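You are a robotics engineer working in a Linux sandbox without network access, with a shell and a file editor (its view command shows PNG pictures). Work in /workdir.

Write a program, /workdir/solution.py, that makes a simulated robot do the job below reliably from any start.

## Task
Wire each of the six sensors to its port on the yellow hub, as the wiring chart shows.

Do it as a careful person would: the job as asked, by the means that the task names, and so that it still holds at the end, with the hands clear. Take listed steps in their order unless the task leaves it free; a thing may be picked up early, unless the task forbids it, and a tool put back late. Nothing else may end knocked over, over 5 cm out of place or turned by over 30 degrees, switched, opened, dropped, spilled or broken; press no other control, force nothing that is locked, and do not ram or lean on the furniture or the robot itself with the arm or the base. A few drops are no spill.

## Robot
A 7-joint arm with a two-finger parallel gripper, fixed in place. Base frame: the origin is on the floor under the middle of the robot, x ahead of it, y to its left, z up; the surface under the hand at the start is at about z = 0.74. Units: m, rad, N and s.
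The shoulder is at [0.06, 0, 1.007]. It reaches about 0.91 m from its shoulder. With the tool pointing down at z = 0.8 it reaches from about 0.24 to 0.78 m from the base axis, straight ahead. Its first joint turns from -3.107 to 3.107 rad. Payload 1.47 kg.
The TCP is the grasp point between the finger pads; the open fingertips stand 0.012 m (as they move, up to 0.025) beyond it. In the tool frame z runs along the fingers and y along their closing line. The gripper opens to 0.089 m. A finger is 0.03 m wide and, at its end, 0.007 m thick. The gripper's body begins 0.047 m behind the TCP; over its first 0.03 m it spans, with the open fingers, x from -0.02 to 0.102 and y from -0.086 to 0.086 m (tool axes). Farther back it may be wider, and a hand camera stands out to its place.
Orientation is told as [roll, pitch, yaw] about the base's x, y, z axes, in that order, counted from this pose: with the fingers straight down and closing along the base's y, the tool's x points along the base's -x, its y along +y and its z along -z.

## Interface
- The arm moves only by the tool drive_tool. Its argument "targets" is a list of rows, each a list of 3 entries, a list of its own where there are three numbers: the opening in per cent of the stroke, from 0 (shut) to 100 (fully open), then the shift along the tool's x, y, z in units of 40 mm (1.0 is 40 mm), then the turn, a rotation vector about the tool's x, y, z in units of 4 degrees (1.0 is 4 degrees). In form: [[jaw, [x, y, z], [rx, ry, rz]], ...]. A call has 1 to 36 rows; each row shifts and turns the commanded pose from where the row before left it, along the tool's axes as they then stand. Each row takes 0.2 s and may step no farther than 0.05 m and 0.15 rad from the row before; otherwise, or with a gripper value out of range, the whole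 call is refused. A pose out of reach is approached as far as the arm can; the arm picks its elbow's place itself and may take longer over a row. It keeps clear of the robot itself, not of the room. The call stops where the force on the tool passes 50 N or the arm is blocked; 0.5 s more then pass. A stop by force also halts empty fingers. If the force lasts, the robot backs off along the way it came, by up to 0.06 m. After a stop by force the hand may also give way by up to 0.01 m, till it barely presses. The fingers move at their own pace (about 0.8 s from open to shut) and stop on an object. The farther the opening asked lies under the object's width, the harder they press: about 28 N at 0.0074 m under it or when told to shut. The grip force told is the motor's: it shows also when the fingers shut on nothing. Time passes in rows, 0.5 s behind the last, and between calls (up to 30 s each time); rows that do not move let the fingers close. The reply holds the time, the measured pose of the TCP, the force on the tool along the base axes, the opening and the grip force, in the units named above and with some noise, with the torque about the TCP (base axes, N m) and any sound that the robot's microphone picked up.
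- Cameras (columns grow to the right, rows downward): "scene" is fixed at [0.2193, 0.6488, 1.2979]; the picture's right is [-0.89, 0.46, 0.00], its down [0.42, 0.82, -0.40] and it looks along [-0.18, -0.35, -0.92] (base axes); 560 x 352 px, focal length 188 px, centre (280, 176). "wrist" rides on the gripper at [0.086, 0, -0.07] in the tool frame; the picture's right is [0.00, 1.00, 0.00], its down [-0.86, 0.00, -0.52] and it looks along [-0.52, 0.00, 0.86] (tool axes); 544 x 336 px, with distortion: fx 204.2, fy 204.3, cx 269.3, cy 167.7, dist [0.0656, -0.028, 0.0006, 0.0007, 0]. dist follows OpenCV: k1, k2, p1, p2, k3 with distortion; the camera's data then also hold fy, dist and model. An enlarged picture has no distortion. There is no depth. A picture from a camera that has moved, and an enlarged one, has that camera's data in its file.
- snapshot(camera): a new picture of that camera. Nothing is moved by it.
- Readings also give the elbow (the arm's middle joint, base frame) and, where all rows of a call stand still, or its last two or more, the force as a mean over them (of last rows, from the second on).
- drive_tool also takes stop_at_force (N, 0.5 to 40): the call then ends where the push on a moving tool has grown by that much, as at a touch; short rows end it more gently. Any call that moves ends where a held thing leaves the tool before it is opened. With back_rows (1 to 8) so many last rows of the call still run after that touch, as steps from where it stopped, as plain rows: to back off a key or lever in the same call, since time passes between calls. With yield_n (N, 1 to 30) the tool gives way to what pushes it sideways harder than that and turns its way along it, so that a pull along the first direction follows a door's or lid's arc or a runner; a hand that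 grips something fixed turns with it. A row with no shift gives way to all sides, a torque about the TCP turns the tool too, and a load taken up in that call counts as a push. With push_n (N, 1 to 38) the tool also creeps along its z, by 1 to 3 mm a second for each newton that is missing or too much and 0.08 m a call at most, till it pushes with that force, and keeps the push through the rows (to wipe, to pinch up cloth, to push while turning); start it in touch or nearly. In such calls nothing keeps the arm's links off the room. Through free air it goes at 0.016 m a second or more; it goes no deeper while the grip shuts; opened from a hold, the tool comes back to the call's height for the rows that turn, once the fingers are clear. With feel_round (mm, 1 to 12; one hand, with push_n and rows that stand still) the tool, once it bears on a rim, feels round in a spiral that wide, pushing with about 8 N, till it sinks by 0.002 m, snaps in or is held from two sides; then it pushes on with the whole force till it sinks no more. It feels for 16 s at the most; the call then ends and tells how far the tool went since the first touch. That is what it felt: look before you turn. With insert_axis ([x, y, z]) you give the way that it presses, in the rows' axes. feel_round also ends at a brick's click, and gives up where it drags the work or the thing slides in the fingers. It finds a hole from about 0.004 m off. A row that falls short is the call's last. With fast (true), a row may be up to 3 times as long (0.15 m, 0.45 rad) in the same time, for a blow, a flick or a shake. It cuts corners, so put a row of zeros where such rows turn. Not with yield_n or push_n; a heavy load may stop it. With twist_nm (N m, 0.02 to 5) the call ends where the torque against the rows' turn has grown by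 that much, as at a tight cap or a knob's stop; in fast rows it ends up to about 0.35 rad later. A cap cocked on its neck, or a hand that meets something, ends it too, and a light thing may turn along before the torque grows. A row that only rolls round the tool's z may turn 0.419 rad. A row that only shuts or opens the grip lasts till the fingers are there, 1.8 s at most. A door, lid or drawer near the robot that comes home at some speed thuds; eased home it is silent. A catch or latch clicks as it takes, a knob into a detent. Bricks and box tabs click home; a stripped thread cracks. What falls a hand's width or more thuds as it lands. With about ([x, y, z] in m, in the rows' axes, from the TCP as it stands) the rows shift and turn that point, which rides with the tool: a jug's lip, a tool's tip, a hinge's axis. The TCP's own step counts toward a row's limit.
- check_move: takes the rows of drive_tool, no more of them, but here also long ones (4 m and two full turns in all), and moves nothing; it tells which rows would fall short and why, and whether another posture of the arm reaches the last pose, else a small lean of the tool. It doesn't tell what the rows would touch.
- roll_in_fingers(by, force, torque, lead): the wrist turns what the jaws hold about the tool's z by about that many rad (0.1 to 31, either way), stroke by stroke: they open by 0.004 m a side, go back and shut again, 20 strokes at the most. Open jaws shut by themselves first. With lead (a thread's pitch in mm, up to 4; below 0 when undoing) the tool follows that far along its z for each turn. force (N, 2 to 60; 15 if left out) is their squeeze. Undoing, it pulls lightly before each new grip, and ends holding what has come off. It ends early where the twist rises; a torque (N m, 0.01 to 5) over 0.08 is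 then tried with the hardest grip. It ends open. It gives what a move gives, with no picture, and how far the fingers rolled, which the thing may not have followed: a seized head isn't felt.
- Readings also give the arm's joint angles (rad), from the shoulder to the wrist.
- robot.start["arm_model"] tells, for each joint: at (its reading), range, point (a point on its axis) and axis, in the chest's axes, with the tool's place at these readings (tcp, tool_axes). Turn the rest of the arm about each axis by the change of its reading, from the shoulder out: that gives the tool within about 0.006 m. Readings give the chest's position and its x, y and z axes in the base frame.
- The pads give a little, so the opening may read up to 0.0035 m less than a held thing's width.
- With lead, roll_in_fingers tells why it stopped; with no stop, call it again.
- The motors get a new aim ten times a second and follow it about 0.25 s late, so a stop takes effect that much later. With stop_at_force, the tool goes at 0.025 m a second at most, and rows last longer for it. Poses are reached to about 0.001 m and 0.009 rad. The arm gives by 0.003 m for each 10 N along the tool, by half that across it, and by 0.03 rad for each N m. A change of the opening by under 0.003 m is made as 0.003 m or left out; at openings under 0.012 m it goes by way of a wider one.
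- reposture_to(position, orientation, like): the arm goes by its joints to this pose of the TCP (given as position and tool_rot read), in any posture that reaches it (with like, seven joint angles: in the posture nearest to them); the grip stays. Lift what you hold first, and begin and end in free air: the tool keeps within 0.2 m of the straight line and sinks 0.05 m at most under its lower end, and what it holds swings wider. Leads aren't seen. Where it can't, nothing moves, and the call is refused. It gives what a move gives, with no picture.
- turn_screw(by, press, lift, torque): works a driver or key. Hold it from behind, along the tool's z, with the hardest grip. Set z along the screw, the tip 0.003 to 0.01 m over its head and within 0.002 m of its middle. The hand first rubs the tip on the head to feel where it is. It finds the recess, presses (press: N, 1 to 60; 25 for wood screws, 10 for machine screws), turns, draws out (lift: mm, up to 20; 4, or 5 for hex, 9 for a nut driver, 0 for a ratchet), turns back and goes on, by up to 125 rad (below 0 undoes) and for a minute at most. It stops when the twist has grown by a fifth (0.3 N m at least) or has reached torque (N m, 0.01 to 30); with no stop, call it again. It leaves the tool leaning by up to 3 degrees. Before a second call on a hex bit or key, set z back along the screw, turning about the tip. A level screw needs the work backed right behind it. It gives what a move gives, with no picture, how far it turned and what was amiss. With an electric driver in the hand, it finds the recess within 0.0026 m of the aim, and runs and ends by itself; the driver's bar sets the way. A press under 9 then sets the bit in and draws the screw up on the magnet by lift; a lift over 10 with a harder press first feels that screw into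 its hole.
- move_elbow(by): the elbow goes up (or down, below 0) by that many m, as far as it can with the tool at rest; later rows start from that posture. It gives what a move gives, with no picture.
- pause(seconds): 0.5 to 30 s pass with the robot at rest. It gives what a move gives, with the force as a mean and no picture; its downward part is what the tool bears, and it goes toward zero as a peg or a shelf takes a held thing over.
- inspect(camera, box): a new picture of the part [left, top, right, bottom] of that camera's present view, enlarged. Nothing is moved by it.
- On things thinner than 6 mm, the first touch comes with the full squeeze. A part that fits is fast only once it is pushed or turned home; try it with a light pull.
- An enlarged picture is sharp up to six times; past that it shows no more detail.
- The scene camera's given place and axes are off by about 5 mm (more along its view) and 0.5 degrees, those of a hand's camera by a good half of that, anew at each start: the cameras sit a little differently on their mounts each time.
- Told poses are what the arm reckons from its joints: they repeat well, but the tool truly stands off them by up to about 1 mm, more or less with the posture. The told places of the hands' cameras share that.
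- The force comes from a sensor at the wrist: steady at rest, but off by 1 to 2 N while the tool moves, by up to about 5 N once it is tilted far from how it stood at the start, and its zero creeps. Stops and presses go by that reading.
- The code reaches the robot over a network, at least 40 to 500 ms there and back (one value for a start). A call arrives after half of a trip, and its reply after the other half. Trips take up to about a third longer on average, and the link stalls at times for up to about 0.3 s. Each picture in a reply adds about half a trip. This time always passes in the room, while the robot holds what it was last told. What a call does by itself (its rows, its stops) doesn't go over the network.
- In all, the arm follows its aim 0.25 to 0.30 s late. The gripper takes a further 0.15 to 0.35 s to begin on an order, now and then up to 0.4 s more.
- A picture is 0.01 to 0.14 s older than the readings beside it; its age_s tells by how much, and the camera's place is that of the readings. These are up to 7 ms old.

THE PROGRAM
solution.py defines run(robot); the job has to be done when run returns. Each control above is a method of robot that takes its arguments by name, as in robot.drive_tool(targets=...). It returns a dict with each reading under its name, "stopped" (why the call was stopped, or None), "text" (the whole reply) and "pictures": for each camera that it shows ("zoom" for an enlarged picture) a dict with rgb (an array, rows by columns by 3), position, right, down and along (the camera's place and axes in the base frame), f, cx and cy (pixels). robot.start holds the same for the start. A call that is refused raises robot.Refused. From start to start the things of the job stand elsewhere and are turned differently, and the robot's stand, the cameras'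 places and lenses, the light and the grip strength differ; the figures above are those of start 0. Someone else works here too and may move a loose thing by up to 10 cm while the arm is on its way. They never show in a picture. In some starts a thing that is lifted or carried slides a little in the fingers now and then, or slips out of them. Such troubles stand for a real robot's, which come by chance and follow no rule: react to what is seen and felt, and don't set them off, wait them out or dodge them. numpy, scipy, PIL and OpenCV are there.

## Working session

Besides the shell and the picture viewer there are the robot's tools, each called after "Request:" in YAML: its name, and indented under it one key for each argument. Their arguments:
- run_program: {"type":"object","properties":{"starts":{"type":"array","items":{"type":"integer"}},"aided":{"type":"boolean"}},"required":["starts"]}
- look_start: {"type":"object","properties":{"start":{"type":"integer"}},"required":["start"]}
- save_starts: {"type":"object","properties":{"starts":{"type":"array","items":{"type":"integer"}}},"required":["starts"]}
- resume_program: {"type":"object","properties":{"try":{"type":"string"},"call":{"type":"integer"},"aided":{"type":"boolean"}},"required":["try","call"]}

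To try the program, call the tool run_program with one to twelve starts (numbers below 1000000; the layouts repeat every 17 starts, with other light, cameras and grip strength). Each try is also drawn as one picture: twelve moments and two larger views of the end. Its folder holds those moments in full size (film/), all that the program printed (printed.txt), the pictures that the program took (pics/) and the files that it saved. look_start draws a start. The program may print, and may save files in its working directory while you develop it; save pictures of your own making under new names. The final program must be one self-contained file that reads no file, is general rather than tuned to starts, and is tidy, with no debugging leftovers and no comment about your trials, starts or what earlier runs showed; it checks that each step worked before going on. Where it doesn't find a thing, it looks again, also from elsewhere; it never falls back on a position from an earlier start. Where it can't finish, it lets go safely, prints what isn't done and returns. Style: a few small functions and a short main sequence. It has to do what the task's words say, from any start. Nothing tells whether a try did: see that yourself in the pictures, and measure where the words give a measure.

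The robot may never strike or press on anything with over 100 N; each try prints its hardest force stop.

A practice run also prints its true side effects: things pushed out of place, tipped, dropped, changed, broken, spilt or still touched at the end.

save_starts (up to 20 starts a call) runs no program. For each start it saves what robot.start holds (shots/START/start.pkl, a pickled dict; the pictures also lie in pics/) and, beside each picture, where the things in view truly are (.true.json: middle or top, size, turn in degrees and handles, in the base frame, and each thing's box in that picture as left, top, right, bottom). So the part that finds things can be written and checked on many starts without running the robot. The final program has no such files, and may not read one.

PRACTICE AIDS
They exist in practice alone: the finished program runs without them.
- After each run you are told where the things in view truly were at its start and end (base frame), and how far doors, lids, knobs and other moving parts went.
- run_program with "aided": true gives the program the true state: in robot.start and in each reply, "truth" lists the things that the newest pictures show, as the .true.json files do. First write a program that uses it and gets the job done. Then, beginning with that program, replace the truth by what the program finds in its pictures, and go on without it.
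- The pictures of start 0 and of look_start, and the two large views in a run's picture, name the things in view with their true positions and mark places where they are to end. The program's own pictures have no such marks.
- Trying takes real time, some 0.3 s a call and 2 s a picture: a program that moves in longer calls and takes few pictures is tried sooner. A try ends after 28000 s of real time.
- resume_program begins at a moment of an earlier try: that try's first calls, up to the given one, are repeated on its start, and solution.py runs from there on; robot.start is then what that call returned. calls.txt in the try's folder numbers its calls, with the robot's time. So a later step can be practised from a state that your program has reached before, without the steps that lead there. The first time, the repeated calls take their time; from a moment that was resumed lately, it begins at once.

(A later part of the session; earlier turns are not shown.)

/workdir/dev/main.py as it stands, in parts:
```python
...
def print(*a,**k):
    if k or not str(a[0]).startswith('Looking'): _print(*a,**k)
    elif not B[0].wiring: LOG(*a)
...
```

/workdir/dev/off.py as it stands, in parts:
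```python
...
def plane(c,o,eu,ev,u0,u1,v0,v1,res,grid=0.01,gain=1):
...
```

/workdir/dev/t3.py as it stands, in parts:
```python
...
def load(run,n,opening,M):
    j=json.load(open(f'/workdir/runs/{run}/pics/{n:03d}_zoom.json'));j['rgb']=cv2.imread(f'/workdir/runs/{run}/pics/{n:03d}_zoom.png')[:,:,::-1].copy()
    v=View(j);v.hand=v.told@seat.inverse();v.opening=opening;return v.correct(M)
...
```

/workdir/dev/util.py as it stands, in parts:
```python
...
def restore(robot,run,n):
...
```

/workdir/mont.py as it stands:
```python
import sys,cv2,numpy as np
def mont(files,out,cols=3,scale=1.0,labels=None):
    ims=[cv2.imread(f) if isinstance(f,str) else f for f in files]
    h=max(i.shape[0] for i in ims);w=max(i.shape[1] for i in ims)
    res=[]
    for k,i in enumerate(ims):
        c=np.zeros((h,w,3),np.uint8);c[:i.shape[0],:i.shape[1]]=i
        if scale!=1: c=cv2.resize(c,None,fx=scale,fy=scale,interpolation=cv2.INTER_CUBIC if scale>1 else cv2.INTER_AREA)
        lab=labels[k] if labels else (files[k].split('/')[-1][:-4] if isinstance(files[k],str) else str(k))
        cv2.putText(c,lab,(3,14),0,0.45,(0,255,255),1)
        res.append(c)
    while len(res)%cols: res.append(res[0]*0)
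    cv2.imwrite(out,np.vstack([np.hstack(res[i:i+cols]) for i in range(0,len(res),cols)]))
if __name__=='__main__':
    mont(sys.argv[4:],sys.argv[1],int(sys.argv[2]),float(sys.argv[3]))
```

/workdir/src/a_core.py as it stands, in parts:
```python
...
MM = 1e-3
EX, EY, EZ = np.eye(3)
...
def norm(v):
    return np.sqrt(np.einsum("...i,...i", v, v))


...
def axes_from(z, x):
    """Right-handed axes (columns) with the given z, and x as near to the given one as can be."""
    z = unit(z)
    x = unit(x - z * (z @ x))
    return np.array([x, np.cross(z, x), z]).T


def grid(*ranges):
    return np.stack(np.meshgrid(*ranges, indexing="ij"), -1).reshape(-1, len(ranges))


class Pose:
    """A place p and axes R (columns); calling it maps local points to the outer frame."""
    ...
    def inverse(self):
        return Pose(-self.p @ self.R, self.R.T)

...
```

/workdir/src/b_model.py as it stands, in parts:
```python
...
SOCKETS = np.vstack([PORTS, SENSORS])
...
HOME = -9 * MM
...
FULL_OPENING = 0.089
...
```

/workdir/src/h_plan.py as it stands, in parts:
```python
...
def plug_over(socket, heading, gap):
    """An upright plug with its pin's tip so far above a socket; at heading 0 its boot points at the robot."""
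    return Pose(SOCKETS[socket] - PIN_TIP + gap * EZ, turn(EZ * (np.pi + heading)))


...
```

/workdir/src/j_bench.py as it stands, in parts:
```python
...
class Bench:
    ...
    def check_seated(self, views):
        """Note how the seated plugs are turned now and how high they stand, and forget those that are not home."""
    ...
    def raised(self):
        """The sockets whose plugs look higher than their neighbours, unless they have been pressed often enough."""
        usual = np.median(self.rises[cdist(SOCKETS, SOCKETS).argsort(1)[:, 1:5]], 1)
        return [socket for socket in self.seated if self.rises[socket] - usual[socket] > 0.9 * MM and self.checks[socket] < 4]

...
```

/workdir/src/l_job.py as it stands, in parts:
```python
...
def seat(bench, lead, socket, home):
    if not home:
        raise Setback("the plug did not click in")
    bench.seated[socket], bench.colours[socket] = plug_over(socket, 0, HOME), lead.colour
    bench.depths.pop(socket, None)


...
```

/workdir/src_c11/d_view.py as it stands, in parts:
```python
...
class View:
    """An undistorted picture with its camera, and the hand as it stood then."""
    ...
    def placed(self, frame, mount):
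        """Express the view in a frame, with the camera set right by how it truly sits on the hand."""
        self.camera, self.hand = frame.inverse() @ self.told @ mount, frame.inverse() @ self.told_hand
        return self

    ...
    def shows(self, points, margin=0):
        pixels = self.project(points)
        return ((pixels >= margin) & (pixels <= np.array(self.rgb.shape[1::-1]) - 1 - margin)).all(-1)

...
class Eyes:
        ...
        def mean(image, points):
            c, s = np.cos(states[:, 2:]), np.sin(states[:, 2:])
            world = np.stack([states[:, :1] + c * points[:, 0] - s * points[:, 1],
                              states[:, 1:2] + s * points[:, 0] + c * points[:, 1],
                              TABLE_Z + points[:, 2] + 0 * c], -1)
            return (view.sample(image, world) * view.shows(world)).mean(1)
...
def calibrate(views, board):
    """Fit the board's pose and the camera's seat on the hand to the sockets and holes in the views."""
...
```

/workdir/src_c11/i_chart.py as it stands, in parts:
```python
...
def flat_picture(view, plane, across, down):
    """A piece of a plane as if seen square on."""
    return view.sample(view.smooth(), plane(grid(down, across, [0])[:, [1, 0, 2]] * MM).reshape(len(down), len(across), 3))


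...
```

Request:
run_program:
  starts: [63,64,65,66,67,68,69,70,71,72,73,74]

```text
start 63: the program ran to its end; ended at 4885 s after 3749 calls; force stops 1, the hardest at 50 N; side effects: none; picture: runs/041_start63/film.png
truly, at the start (base frame, m): yellow sensor lead middle [0.71, -0.216, 0.758]; orange sensor plug middle [0.756, -0.094, 0.747], turned -134.0 degrees; orange sensor plug middle [0.582, -0.275, 0.76], turned -51.0 degrees; white sensor lead middle [0.741, -0.164, 0.752]; orange sensor plug middle [0.785, -0.066, 0.747], turned 116.0 degrees; orange sensor plug middle [0.641, -0.254, 0.765], turned -134.0 degrees; black sensor lead middle [0.572, -0.322, 0.773]; orange sensor plug middle [0.61, -0.397, 0.748], turned -42.0 degrees; orange sensor plug middle [0.536, -0.301, 0.749], turned -24.0 degrees; green sensor lead middle [0.431, -0.423, 0.775]; orange sensor plug middle [0.341, -0.5, 0.758], turned 98.0 degrees; orange sensor plug middle [0.501, -0.335, 0.754], turned -161.0 degrees; red sensor lead middle [0.482, -0.502, 0.746]; orange sensor plug middle [0.475, -0.508, 0.747], turned 133.0 degrees; orange sensor plug middle [0.437, -0.548, 0.746], turned 144.0 degrees; purple sensor lead middle [0.417, -0.484, 0.766]
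truly, at the end (base frame, m): yellow sensor lead middle [0.388, -0.324, 0.816]; orange sensor plug middle [0.338, -0.43, 0.798], turned 45.0 degrees; orange sensor plug middle [0.503, -0.265, 0.798], turned 51.0 degrees; white sensor lead middle [0.575, -0.116, 0.786]; orange sensor plug middle [0.684, -0.086, 0.798], turned 69.0 degrees; orange sensor plug middle [0.531, -0.238, 0.798], turned 19.0 degrees; black sensor lead middle [0.558, -0.189, 0.797]; orange sensor plug middle [0.48, -0.289, 0.798], turned 9.0 degrees; orange sensor plug middle [0.641, -0.129, 0.798], turned 73.0 degrees; green sensor lead middle [0.584, -0.149, 0.8]; orange sensor plug middle [0.558, -0.211, 0.798], turned 18.0 degrees; orange sensor plug middle [0.6, -0.169, 0.798], turned 43.0 degrees; red sensor lead middle [0.357, -0.395, 0.801]; orange sensor plug middle [0.449, -0.322, 0.798], turned 91.0 degrees; orange sensor plug middle [0.298, -0.471, 0.798], turned 20.0 degrees; purple sensor lead middle [0.374, -0.318, 0.796]
Looking again: the fingers met something
Looking again: the fingers did not close on the thing
Looking again: the fingers did not close on the thing
Looking again: the fingers did not close on the thing
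Looking again: the fingers did not close on the thing
Looking again: the plug did not turn
Looking again: the plug did not click in
Looking again: the thing slipped out
Looking again: the plug is not well in the hand
Looking again: the plug did not find the socket
Looking again: the fingers met something
Looking again: the cord caught
Looking again: the cord is not where it was
Looking again: the cord caught
Looking again: the cord caught
Looking again: the cord caught
All six sensors are wired.

start 64: the program ran to its end; ended at 2919 s after 1986 calls; force stops 0; side effects: none; picture: runs/041_start64/film.png
truly, at the start (base frame, m): yellow sensor lead middle [0.551, -0.224, 0.794]; orange sensor plug middle [0.557, -0.288, 0.75], turned 142.0 degrees; orange sensor plug middle [0.598, -0.247, 0.75], turned 22.0 degrees; white sensor lead middle [0.672, -0.385, 0.756]; orange sensor plug middle [0.731, -0.305, 0.747], turned 58.0 degrees; orange sensor plug middle [0.748, -0.376, 0.747], turned -157.0 degrees; black sensor lead middle [0.473, -0.409, 0.766]; orange sensor plug middle [0.465, -0.427, 0.765], turned -135.0 degrees; orange sensor plug middle [0.524, -0.321, 0.748], turned -41.0 degrees; green sensor lead middle [0.199, -0.574, 0.783]; orange sensor plug middle [0.34, -0.5, 0.749], turned -30.0 degrees; orange sensor plug middle [0.124, -0.647, 0.764], turned 114.0 degrees; red sensor lead middle [0.358, -0.719, 0.754]; orange sensor plug middle [0.36, -0.644, 0.747], turned 128.0 degrees; orange sensor plug middle [0.294, -0.696, 0.749], turned -167.0 degrees; purple sensor lead middle [0.217, -0.668, 0.777]
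truly, at the end (base frame, m): yellow sensor lead middle [0.41, -0.26, 0.81]; orange sensor plug middle [0.458, -0.311, 0.798], turned 49.0 degrees; orange sensor plug middle [0.417, -0.352, 0.798], turned 14.0 degrees; white sensor lead middle [0.204, -0.513, 0.798]; orange sensor plug middle [0.283, -0.486, 0.798], turned 55.0 degrees; orange sensor plug middle [0.239, -0.529, 0.798], turned 43.0 degrees; black sensor lead middle [0.446, -0.268, 0.792]; orange sensor plug middle [0.392, -0.378, 0.798], turned 8.0 degrees; orange sensor plug middle [0.542, -0.227, 0.798], turned 72.0 degrees; green sensor lead middle [0.258, -0.438, 0.777]; orange sensor plug middle [0.199, -0.57, 0.798], turned 21.0 degrees; orange sensor plug middle [0.362, -0.407, 0.798], turned 53.0 degrees; red sensor lead middle [0.372, -0.303, 0.791]; orange sensor plug middle [0.339, -0.43, 0.798], turned 12.0 degrees; orange sensor plug middle [0.499, -0.27, 0.798], turned 68.0 degrees; purple sensor lead middle [0.197, -0.49, 0.805]
Looking again: the fingers met something
Looking again: the cord caught
Looking again: the cord caught
All six sensors are wired.

start 65: the program ran to its end; ended at 5538 s after 3150 calls; force stops 1, the hardest at 50 N; side effects: none; picture: runs/041_start65/film.png
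truly, at the start (base frame, m): yellow sensor lead middle [0.67, 0.189, 0.792]; orange sensor plug middle [0.698, 0.129, 0.749], turned 3.0 degrees; orange sensor plug middle [0.68, 0.277, 0.747], turned -101.0 degrees; white sensor lead middle [0.704, 0.221, 0.775]; orange sensor plug middle [0.779, 0.283, 0.746], turned 113.0 degrees; orange sensor plug middle [0.69, 0.069, 0.748], turned 145.0 degrees; black sensor lead middle [0.784, -0.062, 0.75]; orange sensor plug middle [0.731, 0.027, 0.765], turned -89.0 degrees; orange sensor plug middle [0.776, -0.153, 0.746], turned -167.0 degrees; green sensor lead middle [0.762, -0.054, 0.763]; orange sensor plug middle [0.698, 0.002, 0.753], turned 115.0 degrees; orange sensor plug middle [0.731, -0.127, 0.765], turned -90.0 degrees; red sensor lead middle [0.762, -0.139, 0.763]; orange sensor plug middle [0.704, -0.101, 0.753], turned 179.0 degrees; orange sensor plug middle [0.706, -0.18, 0.753], turned 0.0 degrees; purple sensor lead middle [0.675, -0.439, 0.756]
truly, at the end (base frame, m): yellow sensor lead middle [0.577, 0.041, 0.791]; orange sensor plug middle [0.644, -0.069, 0.798], turned 94.0 degrees; orange sensor plug middle [0.644, 0.162, 0.798], turned 116.0 degrees; white sensor lead middle [0.581, 0.114, 0.788]; orange sensor plug middle [0.644, 0.046, 0.798], turned 56.0 degrees; orange sensor plug middle [0.643, 0.105, 0.798], turned 86.0 degrees; black sensor lead middle [0.58, -0.214, 0.788]; orange sensor plug middle [0.643, -0.108, 0.798], turned 109.0 degrees; orange sensor plug middle [0.644, -0.322, 0.798], turned 64.0 degrees; green sensor lead middle [0.592, 0.139, 0.791]; orange sensor plug middle [0.644, 0.222, 0.798], turned 115.0 degrees; orange sensor plug middle [0.645, 0.009, 0.798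], turned 49.0 degrees; red sensor lead middle [0.615, -0.211, 0.802]; orange sensor plug middle [0.643, -0.205, 0.798], turned 91.0 degrees; orange sensor plug middle [0.645, -0.147, 0.798], turned 134.0 degrees; purple sensor lead middle [0.592, -0.141, 0.781]
Looking again: the plug did not click in
Looking again: the plug did not click in
Looking again: the plug did not click in
Looking again: the plug did not click in
Looking again: the cord caught
Looking again: the plug did not turn
Looking again: the cord caught
Looking again: the plug did not turn
Looking again: the fingers met something
Looking again: the cord caught
Looking again: the plug has turned in the fingers
Looking again: the cord caught
All six sensors are wired.

start 66: the program ran to its end; ended at 5998 s after 3202 calls; force stops 0; side effects: none; picture: runs/041_start66/film.png
truly, at the start (base frame, m): yellow sensor lead middle [0.64, -0.38, 0.764]; orange sensor plug middle [0.675, -0.392, 0.746], turned -118.0 degrees; orange sensor plug middle [0.667, -0.283, 0.746], turned -57.0 degrees; white sensor lead middle [0.575, -0.402, 0.757]; orange sensor plug middle [0.606, -0.316, 0.748], turned 145.0 degrees; orange sensor plug middle [0.468, -0.383, 0.752], turned -122.0 degrees; black sensor lead middle [0.421, -0.369, 0.806]; orange sensor plug middle [0.399, -0.436, 0.748], turned 107.0 degrees; orange sensor plug middle [0.439, -0.405, 0.749], turned -48.0 degrees; green sensor lead middle [0.323, -0.585, 0.777]; orange sensor plug middle [0.341, -0.5, 0.749], turned -41.0 degrees; orange sensor plug middle [0.283, -0.705, 0.746], turned 111.0 degrees; red sensor lead middle [0.241, -0.707, 0.768]; orange sensor plug middle [0.285, -0.566, 0.753], turned -153.0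 degrees; orange sensor plug middle [0.135, -0.778, 0.747], turned 162.0 degrees; purple sensor lead middle [0.136, -0.698, 0.776]
truly, at the end (base frame, m): yellow sensor lead middle [0.193, -0.505, 0.782]; orange sensor plug middle [0.164, -0.605, 0.798], turned 16.0 degrees; orange sensor plug middle [0.324, -0.446, 0.798], turned 91.0 degrees; white sensor lead middle [0.346, -0.342, 0.781]; orange sensor plug middle [0.303, -0.467, 0.798], turned 21.0 degrees; orange sensor plug middle [0.464, -0.305, 0.798], turned 70.0 degrees; black sensor lead middle [0.196, -0.568, 0.823]; orange sensor plug middle [0.273, -0.496, 0.798], turned 63.0 degrees; orange sensor plug middle [0.121, -0.648, 0.798], turned 22.0 degrees; green sensor lead middle [0.404, -0.293, 0.801]; orange sensor plug middle [0.423, -0.346, 0.798], turned 47.0 degrees; orange sensor plug middle [0.383, -0.387, 0.798], turned 5.0 degrees; red sensor lead middle [0.396, -0.296, 0.788]; orange sensor plug middle [0.506, -0.262, 0.798], turned 68.0 degrees; orange sensor plug middle [0.356, -0.413, 0.798], turned 8.0 degrees; purple sensor lead middle [0.173, -0.505, 0.805]
Looking again: the plug did not click in
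Looking again: the plug did not click in
Looking again: the cord is not where it was
Looking again: the fingers met something
Looking again: the plug is not where it was
Looking again: the plug is not where it was
Looking again: the plug is not where it was
Looking again: the cord caught
Looking again: the cord caught
Looking again: the cord caught
Looking again: the cord caught
All six sensors are wired.

start 67: the program ran to its end; ended at 3934 s after 2618 calls; force stops 0; side effects: none; picture: runs/041_start67/film.png
truly, at the start (base frame, m): yellow sensor lead middle [0.669, 0.335, 0.756]; orange sensor plug middle [0.593, 0.274, 0.749], turned 15.0 degrees; orange sensor plug middle [0.702, 0.427, 0.746], turned -19.0 degrees; white sensor lead middle [0.611, 0.216, 0.766]; orange sensor plug middle [0.618, 0.123, 0.765], turned 95.0 degrees; orange sensor plug middle [0.631, 0.223, 0.765], turned -91.0 degrees; black sensor lead middle [0.616, 0.275, 0.761]; orange sensor plug middle [0.596, 0.157, 0.749], turned 9.0 degrees; orange sensor plug middle [0.594, 0.407, 0.747], turned -179.0 degrees; green sensor lead middle [0.749, 0.072, 0.747]; orange sensor plug middle [0.69, 0.041, 0.747], turned 107.0 degrees; orange sensor plug middle [0.709, -0.005, 0.747], turned 178.0 degrees; red sensor lead middle [0.624, -0.159, 0.767]; orange sensor plug middle [0.597, -0.192, 0.749], turned 6.0 degrees; orange sensor plug middle [0.599, -0.099, 0.758], turned 161.0 degrees; purple sensor lead middle [0.621, -0.158, 0.755]
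truly, at the end (base frame, m): yellow sensor lead middle [0.514, 0.0, 0.813]; orange sensor plug middle [0.543, 0.007, 0.798], turned 90.0 degrees; orange sensor plug middle [0.543, -0.055, 0.798], turned 88.0 degrees; white sensor lead middle [0.49, 0.252, 0.789]; orange sensor plug middle [0.544, 0.372, 0.798], turned 116.0 degrees; orange sensor plug middle [0.543, 0.155, 0.798], turned 90.0 degrees; black sensor lead middle [0.479, -0.081, 0.788]; orange sensor plug middle [0.544, -0.172, 0.798], turned 65.0 degrees; orange sensor plug middle [0.545, 0.04, 0.798], turned 132.0 degrees; green sensor lead middle [0.495, 0.179, 0.782]; orange sensor plug middle [0.544, 0.312, 0.798], turned 115.0 degrees; orange sensor plug middle [0.543, 0.081, 0.798], turned 87.0 degrees; red sensor lead middle [0.476, 0.001, 0.789]; orange sensor plug middle [0.544, -0.113, 0.798], turned 65.0 degrees; orange sensor plug middle [0.544, 0.115, 0.798], turned 123.0 degrees; purple sensor lead middle [0.535, 0.261, 0.808]
Looking again: the cord caught
Looking again: the cord caught
Looking again: the cord caught
Looking again: the plug did not click in
Looking again: the plug did not turn
Looking again: the thing slipped out
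Looking again: the cord caught
Looking again: the plug has turned in the fingers
Looking again: the cord caught
All six sensors are wired.

start 68: the program ran to its end; ended at 4719 s after 2603 calls; force stops 0; side effects: none; picture: runs/041_start68/film.png
truly, at the start (base frame, m): yellow sensor lead middle [0.243, 0.673, 0.77]; orange sensor plug middle [0.276, 0.726, 0.747], turned -86.0 degrees; orange sensor plug middle [0.171, 0.666, 0.746], turned 141.0 degrees; white sensor lead middle [0.253, 0.706, 0.791]; orange sensor plug middle [0.31, 0.605, 0.748], turned -123.0 degrees; orange sensor plug middle [0.238, 0.763, 0.746], turned 168.0 degrees; black sensor lead middle [0.538, 0.422, 0.761]; orange sensor plug middle [0.483, 0.426, 0.75], turned -132.0 degrees; orange sensor plug middle [0.547, 0.37, 0.749], turned 44.0 degrees; green sensor lead middle [0.684, 0.464, 0.751]; orange sensor plug middle [0.583, 0.482, 0.754], turned -119.0 degrees; orange sensor plug middle [0.618, 0.463, 0.747], turned 12.0 degrees; red sensor lead middle [0.65, 0.33, 0.759]; orange sensor plug middle [0.569, 0.395, 0.765], turned -45.0 degrees; orange sensor plug middle [0.655, 0.188, 0.749], turned -44.0 degrees; purple sensor lead middle [0.685, 0.365, 0.756]
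truly, at the end (base frame, m): yellow sensor lead middle [0.511, 0.254, 0.796]; orange sensor plug middle [0.462, 0.379, 0.798], turned 174.0 degrees; orange sensor plug middle [0.612, 0.228, 0.798], turned 110.0 degrees; white sensor lead middle [0.28, 0.489, 0.818]; orange sensor plug middle [0.31, 0.529, 0.798], turned 137.0 degrees; orange sensor plug middle [0.354, 0.485, 0.798], turned 135.0 degrees; black sensor lead middle [0.517, 0.277, 0.803]; orange sensor plug middle [0.487, 0.353, 0.798], turned 159.0 degrees; orange sensor plug middle [0.529, 0.31, 0.798], turned 135.0 degrees; green sensor lead middle [0.302, 0.448, 0.8]; orange sensor plug middle [0.43, 0.41, 0.798], turned 97.0 degrees; orange sensor plug middle [0.27, 0.57, 0.798], turned 160.0 degrees; red sensor lead middle [0.446, 0.325, 0.786]; orange sensor plug middle [0.406, 0.433, 0.798], turned 126.0 degrees; orange sensor plug middle [0.57, 0.27, 0.798], turned 110.0 degrees; purple sensor lead middle [0.263, 0.489, 0.8]
Looking again: the fingers met something
Looking again: the fingers did not close on the thing
Looking again: the fingers did not close on the thing
Looking again: the fingers met something
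All six sensors are wired.

start 69: the program ran to its end; ended at 4833 s after 3083 calls; force stops 0; side effects: none; picture: runs/041_start69/film.png
truly, at the start (base frame, m): yellow sensor lead middle [0.692, -0.153, 0.777]; orange sensor plug middle [0.687, -0.224, 0.75], turned 130.0 degrees; orange sensor plug middle [0.779, -0.175, 0.746], turned 111.0 degrees; white sensor lead middle [0.722, -0.215, 0.777]; orange sensor plug middle [0.717, -0.173, 0.748], turned -25.0 degrees; orange sensor plug middle [0.792, -0.256, 0.746], turned 111.0 degrees; black sensor lead middle [0.667, -0.345, 0.771]; orange sensor plug middle [0.573, -0.392, 0.765], turned -137.0 degrees; orange sensor plug middle [0.742, -0.231, 0.746], turned -145.0 degrees; green sensor lead middle [0.567, -0.383, 0.78]; orange sensor plug middle [0.507, -0.396, 0.749], turned -26.0 degrees; orange sensor plug middle [0.597, -0.329, 0.749], turned 169.0 degrees; red sensor lead middle [0.357, -0.672, 0.754]; orange sensor plug middle [0.359, -0.74, 0.746], turned 46.0 degrees; orange sensor plug middle [0.335, -0.704, 0.749], turned -50.0 degrees; purple sensor lead middle [0.284, -0.68, 0.753]
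truly, at the end (base frame, m): yellow sensor lead middle [0.308, -0.459, 0.78]; orange sensor plug middle [0.263, -0.577, 0.798], turned 18.0 degrees; orange sensor plug middle [0.414, -0.425, 0.798], turned 68.0 degrees; white sensor lead middle [0.286, -0.46, 0.803]; orange sensor plug middle [0.345, -0.494, 0.798], turned 46.0 degrees; orange sensor plug middle [0.387, -0.455, 0.798], turned 95.0 degrees; black sensor lead middle [0.53, -0.23, 0.78]; orange sensor plug middle [0.495, -0.344, 0.798], turned 37.0 degrees; orange sensor plug middle [0.648, -0.192, 0.798], turned 70.0 degrees; green sensor lead middle [0.55, -0.263, 0.801]; orange sensor plug middle [0.522, -0.317, 0.798], turned 20.0 degrees; red sensor lead middle [0.349, -0.402, 0.786]; orange sensor plug middle [0.466, -0.373, 0.798], turned 66.0 degrees; orange sensor plug middle [0.305, -0.535, 0.798], turned 20.0 degrees; purple sensor lead middle [0.481, -0.283, 0.782]; orange sensor plug middle [0.445, -0.396, 0.798], turned 4.0 degrees
Looking again: the fingers did not close on the thing
Looking again: the fingers did not close on the thing
Looking again: the fingers did not close on the thing
Looking again: the fingers did not close on the thing
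Looking again: the plug is on another lead
Looking again: the fingers did not close on the thing
Looking again: the plug did not turn
Looking again: the plug did not turn
All six sensors are wired.

start 70: the program ran to its end; ended at 3422 s after 2309 calls; force stops 1, the hardest at 50 N; side effects: none; picture: runs/041_start70/film.png
truly, at the start (base frame, m): yellow sensor lead middle [0.6, 0.337, 0.758]; orange sensor plug middle [0.594, 0.221, 0.757], turned 153.0 degrees; orange sensor plug middle [0.604, 0.468, 0.748], turned -52.0 degrees; white sensor lead middle [0.739, 0.227, 0.755]; orange sensor plug middle [0.684, 0.248, 0.749], turned 35.0 degrees; orange sensor plug middle [0.7, 0.179, 0.753], turned -180.0 degrees; black sensor lead middle [0.717, 0.148, 0.753]; orange sensor plug middle [0.632, 0.176, 0.765], turned -93.0 degrees; orange sensor plug middle [0.632, 0.123, 0.765], turned -90.0 degrees; green sensor lead middle [0.605, 0.095, 0.773]; orange sensor plug middle [0.596, 0.03, 0.749], turned -175.0 degrees; orange sensor plug middle [0.59, 0.154, 0.749], turned 153.0 degrees; red sensor lead middle [0.583, -0.051, 0.77]; orange sensor plug middle [0.598, -0.125, 0.749], turned -11.0 degrees; orange sensor plug middle [0.591, -0.071, 0.749], turned 22.0 degrees; purple sensor lead middle [0.634, -0.242, 0.788]
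truly, at the end (base frame, m): yellow sensor lead middle [0.492, 0.281, 0.795]; orange sensor plug middle [0.544, 0.372, 0.798], turned 115.0 degrees; orange sensor plug middle [0.544, 0.158, 0.798], turned 62.0 degrees; white sensor lead middle [0.482, 0.193, 0.781]; orange sensor plug middle [0.543, 0.082, 0.798], turned 82.0 degrees; orange sensor plug middle [0.544, 0.313, 0.798], turned 110.0 degrees; black sensor lead middle [0.506, 0.021, 0.796]; orange sensor plug middle [0.543, 0.117, 0.798], turned 101.0 degrees; orange sensor plug middle [0.544, -0.112, 0.798], turned 63.0 degrees; green sensor lead middle [0.481, 0.257, 0.793]; orange sensor plug middle [0.543, 0.255, 0.798], turned 89.0 degrees; orange sensor plug middle [0.544, 0.196, 0.798], turned 52.0 degrees; red sensor lead middle [0.483, -0.072, 0.801]; orange sensor plug middle [0.545, 0.04, 0.798], turned 129.0 degrees; orange sensor plug middle [0.544, -0.173, 0.798], turned 68.0 degrees; purple sensor lead middle [0.472, -0.042, 0.804]
Looking again: the plug has turned in the fingers
Looking again: the cord caught
Looking again: the fingers did not close on the thing
All six sensors are wired.

start 71: the program ran to its end; ended at 3012 s after 1937 calls; force stops 0; side effects: none; picture: runs/041_start71/film.png
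truly, at the start (base frame, m): yellow sensor lead middle [0.324, 0.601, 0.762]; orange sensor plug middle [0.35, 0.691, 0.747], turned 92.0 degrees; orange sensor plug middle [0.215, 0.637, 0.747], turned 91.0 degrees; white sensor lead middle [0.43, 0.569, 0.759]; orange sensor plug middle [0.376, 0.53, 0.749], turned 61.0 degrees; orange sensor plug middle [0.466, 0.498, 0.765], turned -45.0 degrees; black sensor lead middle [0.436, 0.439, 0.814]; orange sensor plug middle [0.415, 0.495, 0.748], turned 64.0 degrees; orange sensor plug middle [0.47, 0.447, 0.749], turned 43.0 degrees; green sensor lead middle [0.697, 0.461, 0.755]; orange sensor plug middle [0.65, 0.431, 0.747], turned 11.0 degrees; orange sensor plug middle [0.674, 0.38, 0.752], turned 59.0 degrees; red sensor lead middle [0.778, 0.346, 0.744]; orange sensor plug middle [0.729, 0.341, 0.747], turned -148.0 degrees; orange sensor plug middle [0.751, 0.296, 0.746], turned -169.0 degrees; purple sensor lead middle [0.689, 0.321, 0.759]
truly, at the end (base frame, m): yellow sensor lead middle [0.526, 0.235, 0.784]; orange sensor plug middle [0.641, 0.199, 0.798], turned 110.0 degrees; orange sensor plug middle [0.478, 0.361, 0.798], turned 143.0 degrees; white sensor lead middle [0.369, 0.388, 0.787]; orange sensor plug middle [0.341, 0.499, 0.798], turned 164.0 degrees; orange sensor plug middle [0.502, 0.339, 0.798], turned 108.0 degrees; black sensor lead middle [0.375, 0.466, 0.796]; orange sensor plug middle [0.45, 0.389, 0.798], turned 128.0 degrees; orange sensor plug middle [0.3, 0.542, 0.798], turned 172.0 degrees; green sensor lead middle [0.562, 0.179, 0.807]; orange sensor plug middle [0.683, 0.157, 0.798], turned 107.0 degrees; orange sensor plug middle [0.531, 0.309, 0.798], turned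 147.0 degrees; red sensor lead middle [0.322, 0.426, 0.792]; orange sensor plug middle [0.423, 0.419, 0.798], turned 93.0 degrees; orange sensor plug middle [0.381, 0.458, 0.798], turned 136.0 degrees; purple sensor lead middle [0.566, 0.191, 0.808]
Looking again: the fingers met something
Looking again: the fingers did not close on the thing
Looking again: the thing slipped out
Looking again: the thing slipped out
Looking again: the plug did not turn
All six sensors are wired.

start 72: the program ran to its end; ended at 3779 s after 2312 calls; force stops 1, the hardest at 50 N; side effects: none; picture: runs/041_start72/film.png
truly, at the start (base frame, m): yellow sensor lead middle [0.399, 0.7, 0.76]; orange sensor plug middle [0.341, 0.626, 0.764], turned 53.0 degrees; orange sensor plug middle [0.391, 0.759, 0.746], turned 15.0 degrees; white sensor lead middle [0.409, 0.653, 0.759]; orange sensor plug middle [0.383, 0.588, 0.761], turned -127.0 degrees; orange sensor plug middle [0.333, 0.74, 0.748], turned 59.0 degrees; black sensor lead middle [0.572, 0.56, 0.75]; orange sensor plug middle [0.576, 0.546, 0.747], turned -146.0 degrees; orange sensor plug middle [0.629, 0.515, 0.749], turned -28.0 degrees; green sensor lead middle [0.534, 0.485, 0.768]; orange sensor plug middle [0.526, 0.461, 0.75], turned 45.0 degrees; orange sensor plug middle [0.48, 0.5, 0.76], turned 150.0 degrees; red sensor lead middle [0.717, 0.296, 0.76]; orange sensor plug middle [0.64, 0.395, 0.765], turned -46.0 degrees; orange sensor plug middle [0.738, 0.202, 0.746], turned -58.0 degrees; purple sensor lead middle [0.731, 0.363, 0.762]
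truly, at the end (base frame, m): yellow sensor lead middle [0.57, 0.282, 0.795]; orange sensor plug middle [0.683, 0.232, 0.798], turned 70.0 degrees; orange sensor plug middle [0.533, 0.378, 0.798], turned -180.0 degrees; white sensor lead middle [0.357, 0.491, 0.806]; orange sensor plug middle [0.453, 0.456, 0.798], turned 159.0 degrees; orange sensor plug middle [0.298, 0.612, 0.798], turned 161.0 degrees; black sensor lead middle [0.54, 0.267, 0.784]; orange sensor plug middle [0.6, 0.31, 0.798], turned 133.0 degrees; orange sensor plug middle [0.555, 0.355, 0.798], turned 132.0 degrees; green sensor lead middle [0.333, 0.489, 0.797]; orange sensor plug middle [0.381, 0.529, 0.798], turned 142.0 degrees; orange sensor plug middle [0.422, 0.49, 0.798], turned 80.0 degrees; red sensor lead middle [0.367, 0.454, 0.78]; orange sensor plug middle [0.5, 0.408, 0.798], turned 108.0 degrees; orange sensor plug middle [0.341, 0.57, 0.798], turned 161.0 degrees; purple sensor lead middle [0.527, 0.305, 0.785]
Looking again: the plug did not click in
Looking again: the fingers did not close on the thing
Looking again: the plug has turned in the fingers
Looking again: the fingers met something
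All six sensors are wired.

start 73: the program ran to its end; ended at 5801 s after 3808 calls; force stops 1, the hardest at 50 N; side effects: none; picture: runs/041_start73/film.png
truly, at the start (base frame, m): yellow sensor lead middle [0.692, 0.275, 0.765]; orange sensor plug middle [0.759, 0.289, 0.746], turned 14.0 degrees; orange sensor plug middle [0.611, 0.284, 0.747], turned -168.0 degrees; white sensor lead middle [0.798, 0.102, 0.764]; orange sensor plug middle [0.755, 0.101, 0.747], turned 16.0 degrees; orange sensor plug middle [0.74, 0.037, 0.746], turned 104.0 degrees; black sensor lead middle [0.615, 0.02, 0.778]; orange sensor plug middle [0.639, -0.077, 0.762], turned 155.0 degrees; orange sensor plug middle [0.644, 0.183, 0.752], turned -125.0 degrees; green sensor lead middle [0.767, -0.101, 0.754]; orange sensor plug middle [0.681, -0.073, 0.765], turned -90.0 degrees; orange sensor plug middle [0.681, -0.127, 0.765], turned -90.0 degrees; red sensor lead middle [0.649, -0.138, 0.755]; orange sensor plug middle [0.642, -0.236, 0.757], turned 179.0 degrees; orange sensor plug middle [0.64, 0.006, 0.749], turned 18.0 degrees; purple sensor lead middle [0.645, -0.329, 0.772]
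truly, at the end (base frame, m): yellow sensor lead middle [0.534, 0.044, 0.796]; orange sensor plug middle [0.594, -0.065, 0.798], turned 58.0 degrees; orange sensor plug middle [0.594, 0.162, 0.798], turned 113.0 degrees; white sensor lead middle [0.552, 0.094, 0.805]; orange sensor plug middle [0.595, 0.047, 0.798], turned 41.0 degrees; orange sensor plug middle [0.594, 0.105, 0.798], turned 90.0 degrees; black sensor lead middle [0.549, -0.197, 0.817]; orange sensor plug middle [0.593, -0.205, 0.798], turned 89.0 degrees; orange sensor plug middle [0.593, -0.145, 0.798], turned 113.0 degrees; green sensor lead middle [0.534, -0.141, 0.779]; orange sensor plug middle [0.594, -0.262, 0.798], turned 62.0 degrees; orange sensor plug middle [0.593, -0.033, 0.798], turned 103.0 degrees; red sensor lead middle [0.531, 0.123, 0.796]; orange sensor plug middle [0.594, 0.222, 0.798], turned 117.0 degrees; orange sensor plug middle [0.594, 0.009, 0.798], turned 57.0 degrees; purple sensor lead middle [0.532, -0.218, 0.789]
Looking again: the plug did not turn
Looking again: the thing slipped out
Looking again: the plug did not turn
Looking again: the plug did not turn
Looking again: the fingers did not close on the thing
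Looking again: the fingers met something
Looking again: the cord caught
Looking again: the cord caught
Looking again: the cord caught
Looking again: the fingers did not close on the thing
Looking again: the fingers did not close on the thing
Looking again: the cord caught
Looking again: the cord caught
Looking again: the cord caught
Looking again: the cord caught
Looking again: the cord caught
Looking again: the cord caught
All six sensors are wired.

start 74: the program ran to its end; ended at 3667 s after 1976 calls; force stops 1, the hardest at 50 N; side effects: none; picture: runs/041_start74/film.png
truly, at the start (base frame, m): yellow sensor lead middle [0.632, -0.183, 0.766]; orange sensor plug middle [0.663, -0.15, 0.748], turned 31.0 degrees; orange sensor plug middle [0.619, -0.079, 0.746], turned -135.0 degrees; white sensor lead middle [0.632, -0.307, 0.766]; orange sensor plug middle [0.717, -0.213, 0.747], turned 32.0 degrees; orange sensor plug middle [0.533, -0.306, 0.748], turned 136.0 degrees; black sensor lead middle [0.502, -0.322, 0.803]; orange sensor plug middle [0.583, -0.251, 0.749], turned -30.0 degrees; orange sensor plug middle [0.449, -0.391, 0.749], turned 132.0 degrees; green sensor lead middle [0.379, -0.49, 0.772]; orange sensor plug middle [0.458, -0.528, 0.747], turned 129.0 degrees; orange sensor plug middle [0.401, -0.579, 0.747], turned -60.0 degrees; red sensor lead middle [0.246, -0.67, 0.766]; orange sensor plug middle [0.221, -0.72, 0.746], turned -113.0 degrees; orange sensor plug middle [0.268, -0.577, 0.75], turned -58.0 degrees; purple sensor lead middle [0.3, -0.557, 0.772]
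truly, at the end (base frame, m): yellow sensor lead middle [0.396, -0.28, 0.793]; orange sensor plug middle [0.372, -0.396, 0.798], turned 34.0 degrees; orange sensor plug middle [0.534, -0.235, 0.798], turned 72.0 degrees; white sensor lead middle [0.467, -0.217, 0.809]; orange sensor plug middle [0.424, -0.344, 0.798], turned 33.0 degrees; orange sensor plug middle [0.577, -0.192, 0.798], turned 70.0 degrees; black sensor lead middle [0.435, -0.237, 0.793]; orange sensor plug middle [0.451, -0.317, 0.798], turned 30.0 degrees; orange sensor plug middle [0.494, -0.274, 0.798], turned 45.0 degrees; green sensor lead middle [0.281, -0.405, 0.809]; orange sensor plug middle [0.397, -0.372, 0.798], turned 54.0 degrees; orange sensor plug middle [0.235, -0.534, 0.798], turned 17.0 degrees; red sensor lead middle [0.228, -0.465, 0.798]; orange sensor plug middle [0.192, -0.577, 0.798], turned 21.0 degrees; orange sensor plug middle [0.344, -0.424, 0.798], turned 51.0 degrees; purple sensor lead middle [0.27, -0.479, 0.809]
Looking again: the thing slipped out
All six sensors are wired.
```

```bash
cd /workdir; cat > dev/t76.py <<'E'
exec(open('/workdir/dev/load.py').read());exec(open('/workdir/dev/util.py').read())
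import json
T={63:'338 -430 503 -265;684 -86 531 -238;480 -289 641 -129;558 -211 600 -169;449 -322 298 -471',
64:'458 -311 417 -352;283 -486 239 -529;392 -378 542 -227;199 -570 362 -407;339 -430 499 -270',
65:'644 -69 644 162;644 46 643 105;643 -108 644 -322;644 222 645 9;643 -205 645 -147',
66:'164 -605 324 -446;303 -467 464 -305;273 -496 121 -648;423 -346 383 -387;506 -262 356 -413',
67:'543 7 543 -55;544 372 543 155;544 -172 545 40;544 312 543 81;544 -113 544 115',
68:'462 379 612 228;310 529 354 485;487 353 529 310;430 410 270 570;406 433 570 270',
69:'263 -577 414 -425;345 -494 387 -455;495 -344 648 -192;522 -317;466 -373 305 -535;445 -396',
70:'544 372 544 158;543 82 544 313;543 117 544 -112;543 255 544 196;545 40 544 -173',
71:'641 199 478 361;341 499 502 339;450 389 300 542;683 157 531 309;423 419 381 458',
72:'683 232 533 378;453 456 298 612;600 310 555 355;381 529 422 490;500 408 341 570',
73:'594 -65 594 162;595 47 594 105;593 -205 593 -145;594 -262 593 -33;594 222 594 9',
74:'372 -396 534 -235;424 -344 577 -192;451 -317 494 -274;397 -372 235 -534;192 -577 344 -424'}
W={frozenset(p) for p in [(6,1),(7,3),(8,0),(9,5),(10,2),(11,4)]}
for s,t in T.items():
    f=[f for f in sorted(glob.glob('runs/03[67]_start*/st*.pkl')) if int(f.split('/')[1][9:])%17==s%17][-1]
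    fr=Pose(*pickle.load(open(f,'rb'))['frame']);o=[];worst=0
    for l in t.split(';'):
        P=np.array(l.split(),float).reshape(-1,2)/1e3;d=cdist(P,fr(SOCKETS)[:,:2]);k=d.argmin(1);worst=max(worst,d.min(1).max());o.append(tuple(k.tolist()))
    print(s,o,all(frozenset(k) in W for k in o if len(k)==2),'off %.1f'%(worst*1e3))
E
python dev/t76.py; ls runs/041_start63 runs/041_start63/film; ls runs/041_start63/pics | sort -n | tail -4; cat runs/041_start63/pics/$(ls runs/041_start63/pics | sort -n | tail -2 | head -1) | head -40
```

```text
63 [(10, 2), (6, 1), (3, 7), (0, 8), (4, 11)] True off 7.0
64 [(8, 0), (5, 9), (1, 6), (10, 2), (3, 7)] True off 7.0
65 [(3, 7), (0, 8), (4, 11), (6, 1), (9, 5)] True off 7.8
66 [(10, 2), (3, 7), (4, 11), (8, 0), (6, 1)] True off 7.7
67 [(5, 9), (6, 1), (11, 4), (7, 3), (10, 2)] True off 6.4
68 [(4, 11), (8, 0), (5, 9), (3, 7), (2, 10)] True off 7.2
69 [(11, 4), (9, 5), (1, 6), (0,), (2, 10), (3,)] True off 7.3
70 [(6, 1), (3, 7), (2, 10), (8, 0), (4, 11)] True off 7.8
71 [(10, 2), (7, 3), (1, 6), (11, 4), (0, 8)] True off 7.6
72 [(11, 4), (1, 6), (9, 5), (8, 0), (3, 7)] True off 7.6
73 [(3, 7), (0, 8), (9, 5), (10, 2), (6, 1)] True off 7.1
74 [(3, 7), (1, 6), (0, 8), (2, 10), (11, 4)] True off 7.4
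runs/041_start63:
calls.txt
film
film.png
pics
printed.txt
solution.py

runs/041_start63/film:
00_0s.png
01_93s.png
02_251s.png
03_386s.png
04_798s.png
05_1232s.png
06_1712s.png
07_2347s.png
08_3215s.png
09_3754s.png
10_4380s.png
11_4885s.png
3824_zoom.json
3824_zoom.png
3825_zoom.json
3825_zoom.png
{"position": [0.8651, -0.168, 1.03], "right": [-0.7081, -0.7061, 0.0008], "down": [-0.7031, 0.7052, 0.0908], "along": [-0.0647, 0.0637, -0.9958], "f": 348.9, "cx": 245.2, "cy": 168.5, "age_s": 0.03}
```

View /workdir/runs/041_start69/film.png

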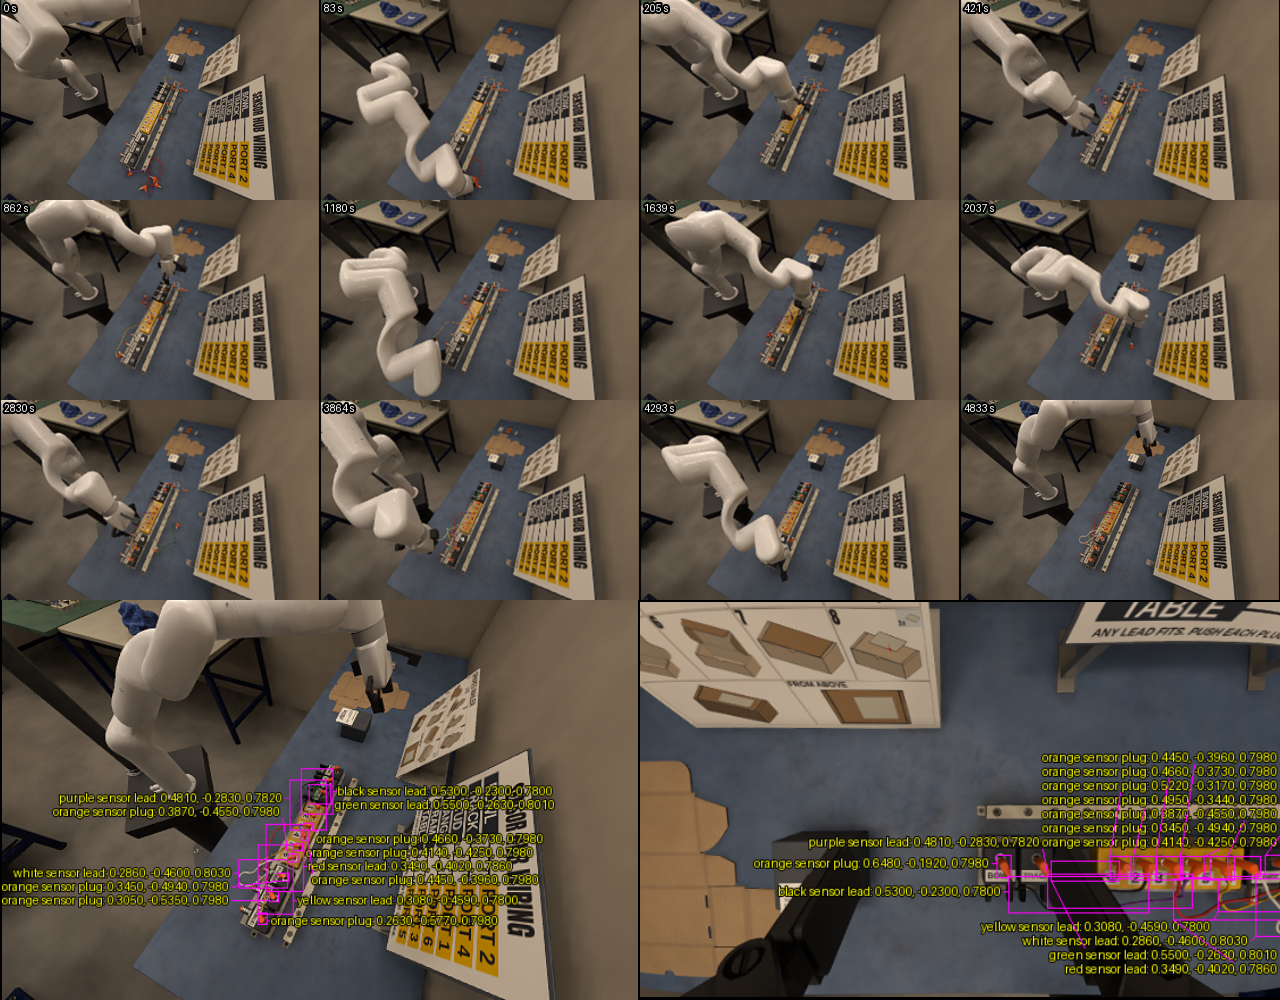

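```bash
cd /workdir; cat > dev/t77.py <<'E'
exec(open('/workdir/dev/load.py').read());exec(open('/workdir/dev/util.py').read())
import json
rows=[]
for s in map(int,sys.argv[2:]):
    f=[f for f in sorted(glob.glob('runs/03[67]_start*/st*.pkl')) if int(f.split('/')[1][9:])%17==s%17][-1]
    b,_=restore(None,f.split('/')[1],int(f[-8:-4]))
    F=sorted(glob.glob('runs/041_start%d/pics/*_zoom.png'%s),key=lambda f:int(os.path.basename(f).split('_')[0]))[-38:];vs=[]
    for g in F:
        d=json.load(open(g[:-3]+'json'));d['rgb']=cv2.imread(g)[:,:,::-1].copy();cam=View(d).told
        vs.append(View(d,cam@b.eyes.seat.inverse(),FULL_OPENING))
    fr,mount=calibrate(vs,b.arm.frame)
    for v in vs: v.placed(fr,mount)
    b.seated={k:plug_over(k,0,HOME) for k in range(12)};b.depths={};b.check_seated(vs);b.check_seated(vs)
    print(s,len(b.seated),(b.rises*1e3).round(1),b.raised(),flush=True)
    row=[]
    for y0,y1 in ((330,110),(110,-110),(-110,-330)):
        c=np.array([-.04,(y0+y1)/2e3,.065]);plane=Pose([0,0,.065],axes_from(-EZ,-EY))
        Q=plane(grid([-y0,-y1],[-25,120],[0])*MM)
        v=min(vs,key=lambda v:-10*v.shows(Q).mean()+norm(v.camera.p[:2]-c[:2]))
        row.append(flat_picture(v,plane,np.arange(-y0,-y1,.42),np.arange(-25,105,.42)).astype(np.uint8)[...,::-1])
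    im=np.ascontiguousarray(np.hstack(row));im=np.clip(im*(110/im.mean())**.7,0,255).astype(np.uint8);cv2.putText(im,str(s),(3,20),0,.7,(0,255,255),2);rows.append(im)
cv2.imwrite('v/f%s.png'%sys.argv[1],np.vstack(rows))
E
(python dev/t77.py a 63 64 65 66; python dev/t77.py c 71 72 73 74) & python dev/t77.py b 67 68 69 70; wait
```

```text
63 12 [ 0.3  0.7  0.3  0.4  0.2 -0.2 -0.5 -0.5 -0.4  0.1  0.1 -0.4] []
67 12 [-0.2 -0.2 -0.3 -0.3 -0.6 -0.5 -0.7 -0.4 -0.6 -0.2 -0.  -0.8] []
64 12 [-0.3 -0.4 -0.6 -0.2 -0.5 -0.4 -0.2  0.4 -0.1 -0.1  0.2  0. ] []
68 12 [-0.4 -0.5 -0.3 -0.4 -0.2 -0.1 -0.2 -0.2 -0.1 -0.  -0.1 -0.4] []
65 12 [-0.1 -0.3 -0.3 -0.4 -0.1 -0.1  0.   0.3  0.1  0.5 -0.3 -0.5] []
69 12 [-0.5 -0.6 -0.3 -0.4 -0.7 -0.4 -0.5 -0.5 -0.6 -0.5 -0.  -0.5] []
66 12 [-0.3 -0.2 -0.5 -0.6 -0.5 -0.4 -0.3 -0.3 -0.3 -0.2 -0.4 -0.5] []
70 12 [-0.2 -0.2 -0.2 -0.4 -0.4 -0.1 -0.3 -0.4 -0.4  0.5  0.5 -0. ] []
71 12 [ 0.  -0.4 -0.5 -0.5 -0.8 -0.5 -0.3 -0.1  0.3 -0.3 -0.2 -0.4] []
72 12 [-0.4 -0.1 -0.6 -0.  -0.3 -0.4 -0.  -0.1 -0.6 -0.5 -0.3 -0.7] []
73 12 [-0.1 -0.3 -0.7 -0.4 -0.5 -0.2  0.3  0.2 -0.2  0.1 -0.   0.1] []
74 12 [ 0.  -0.3 -0.3 -0.3 -0.3 -0.1 -0.1  0.2  0.3 -0.   0.1 -0.2] []
```

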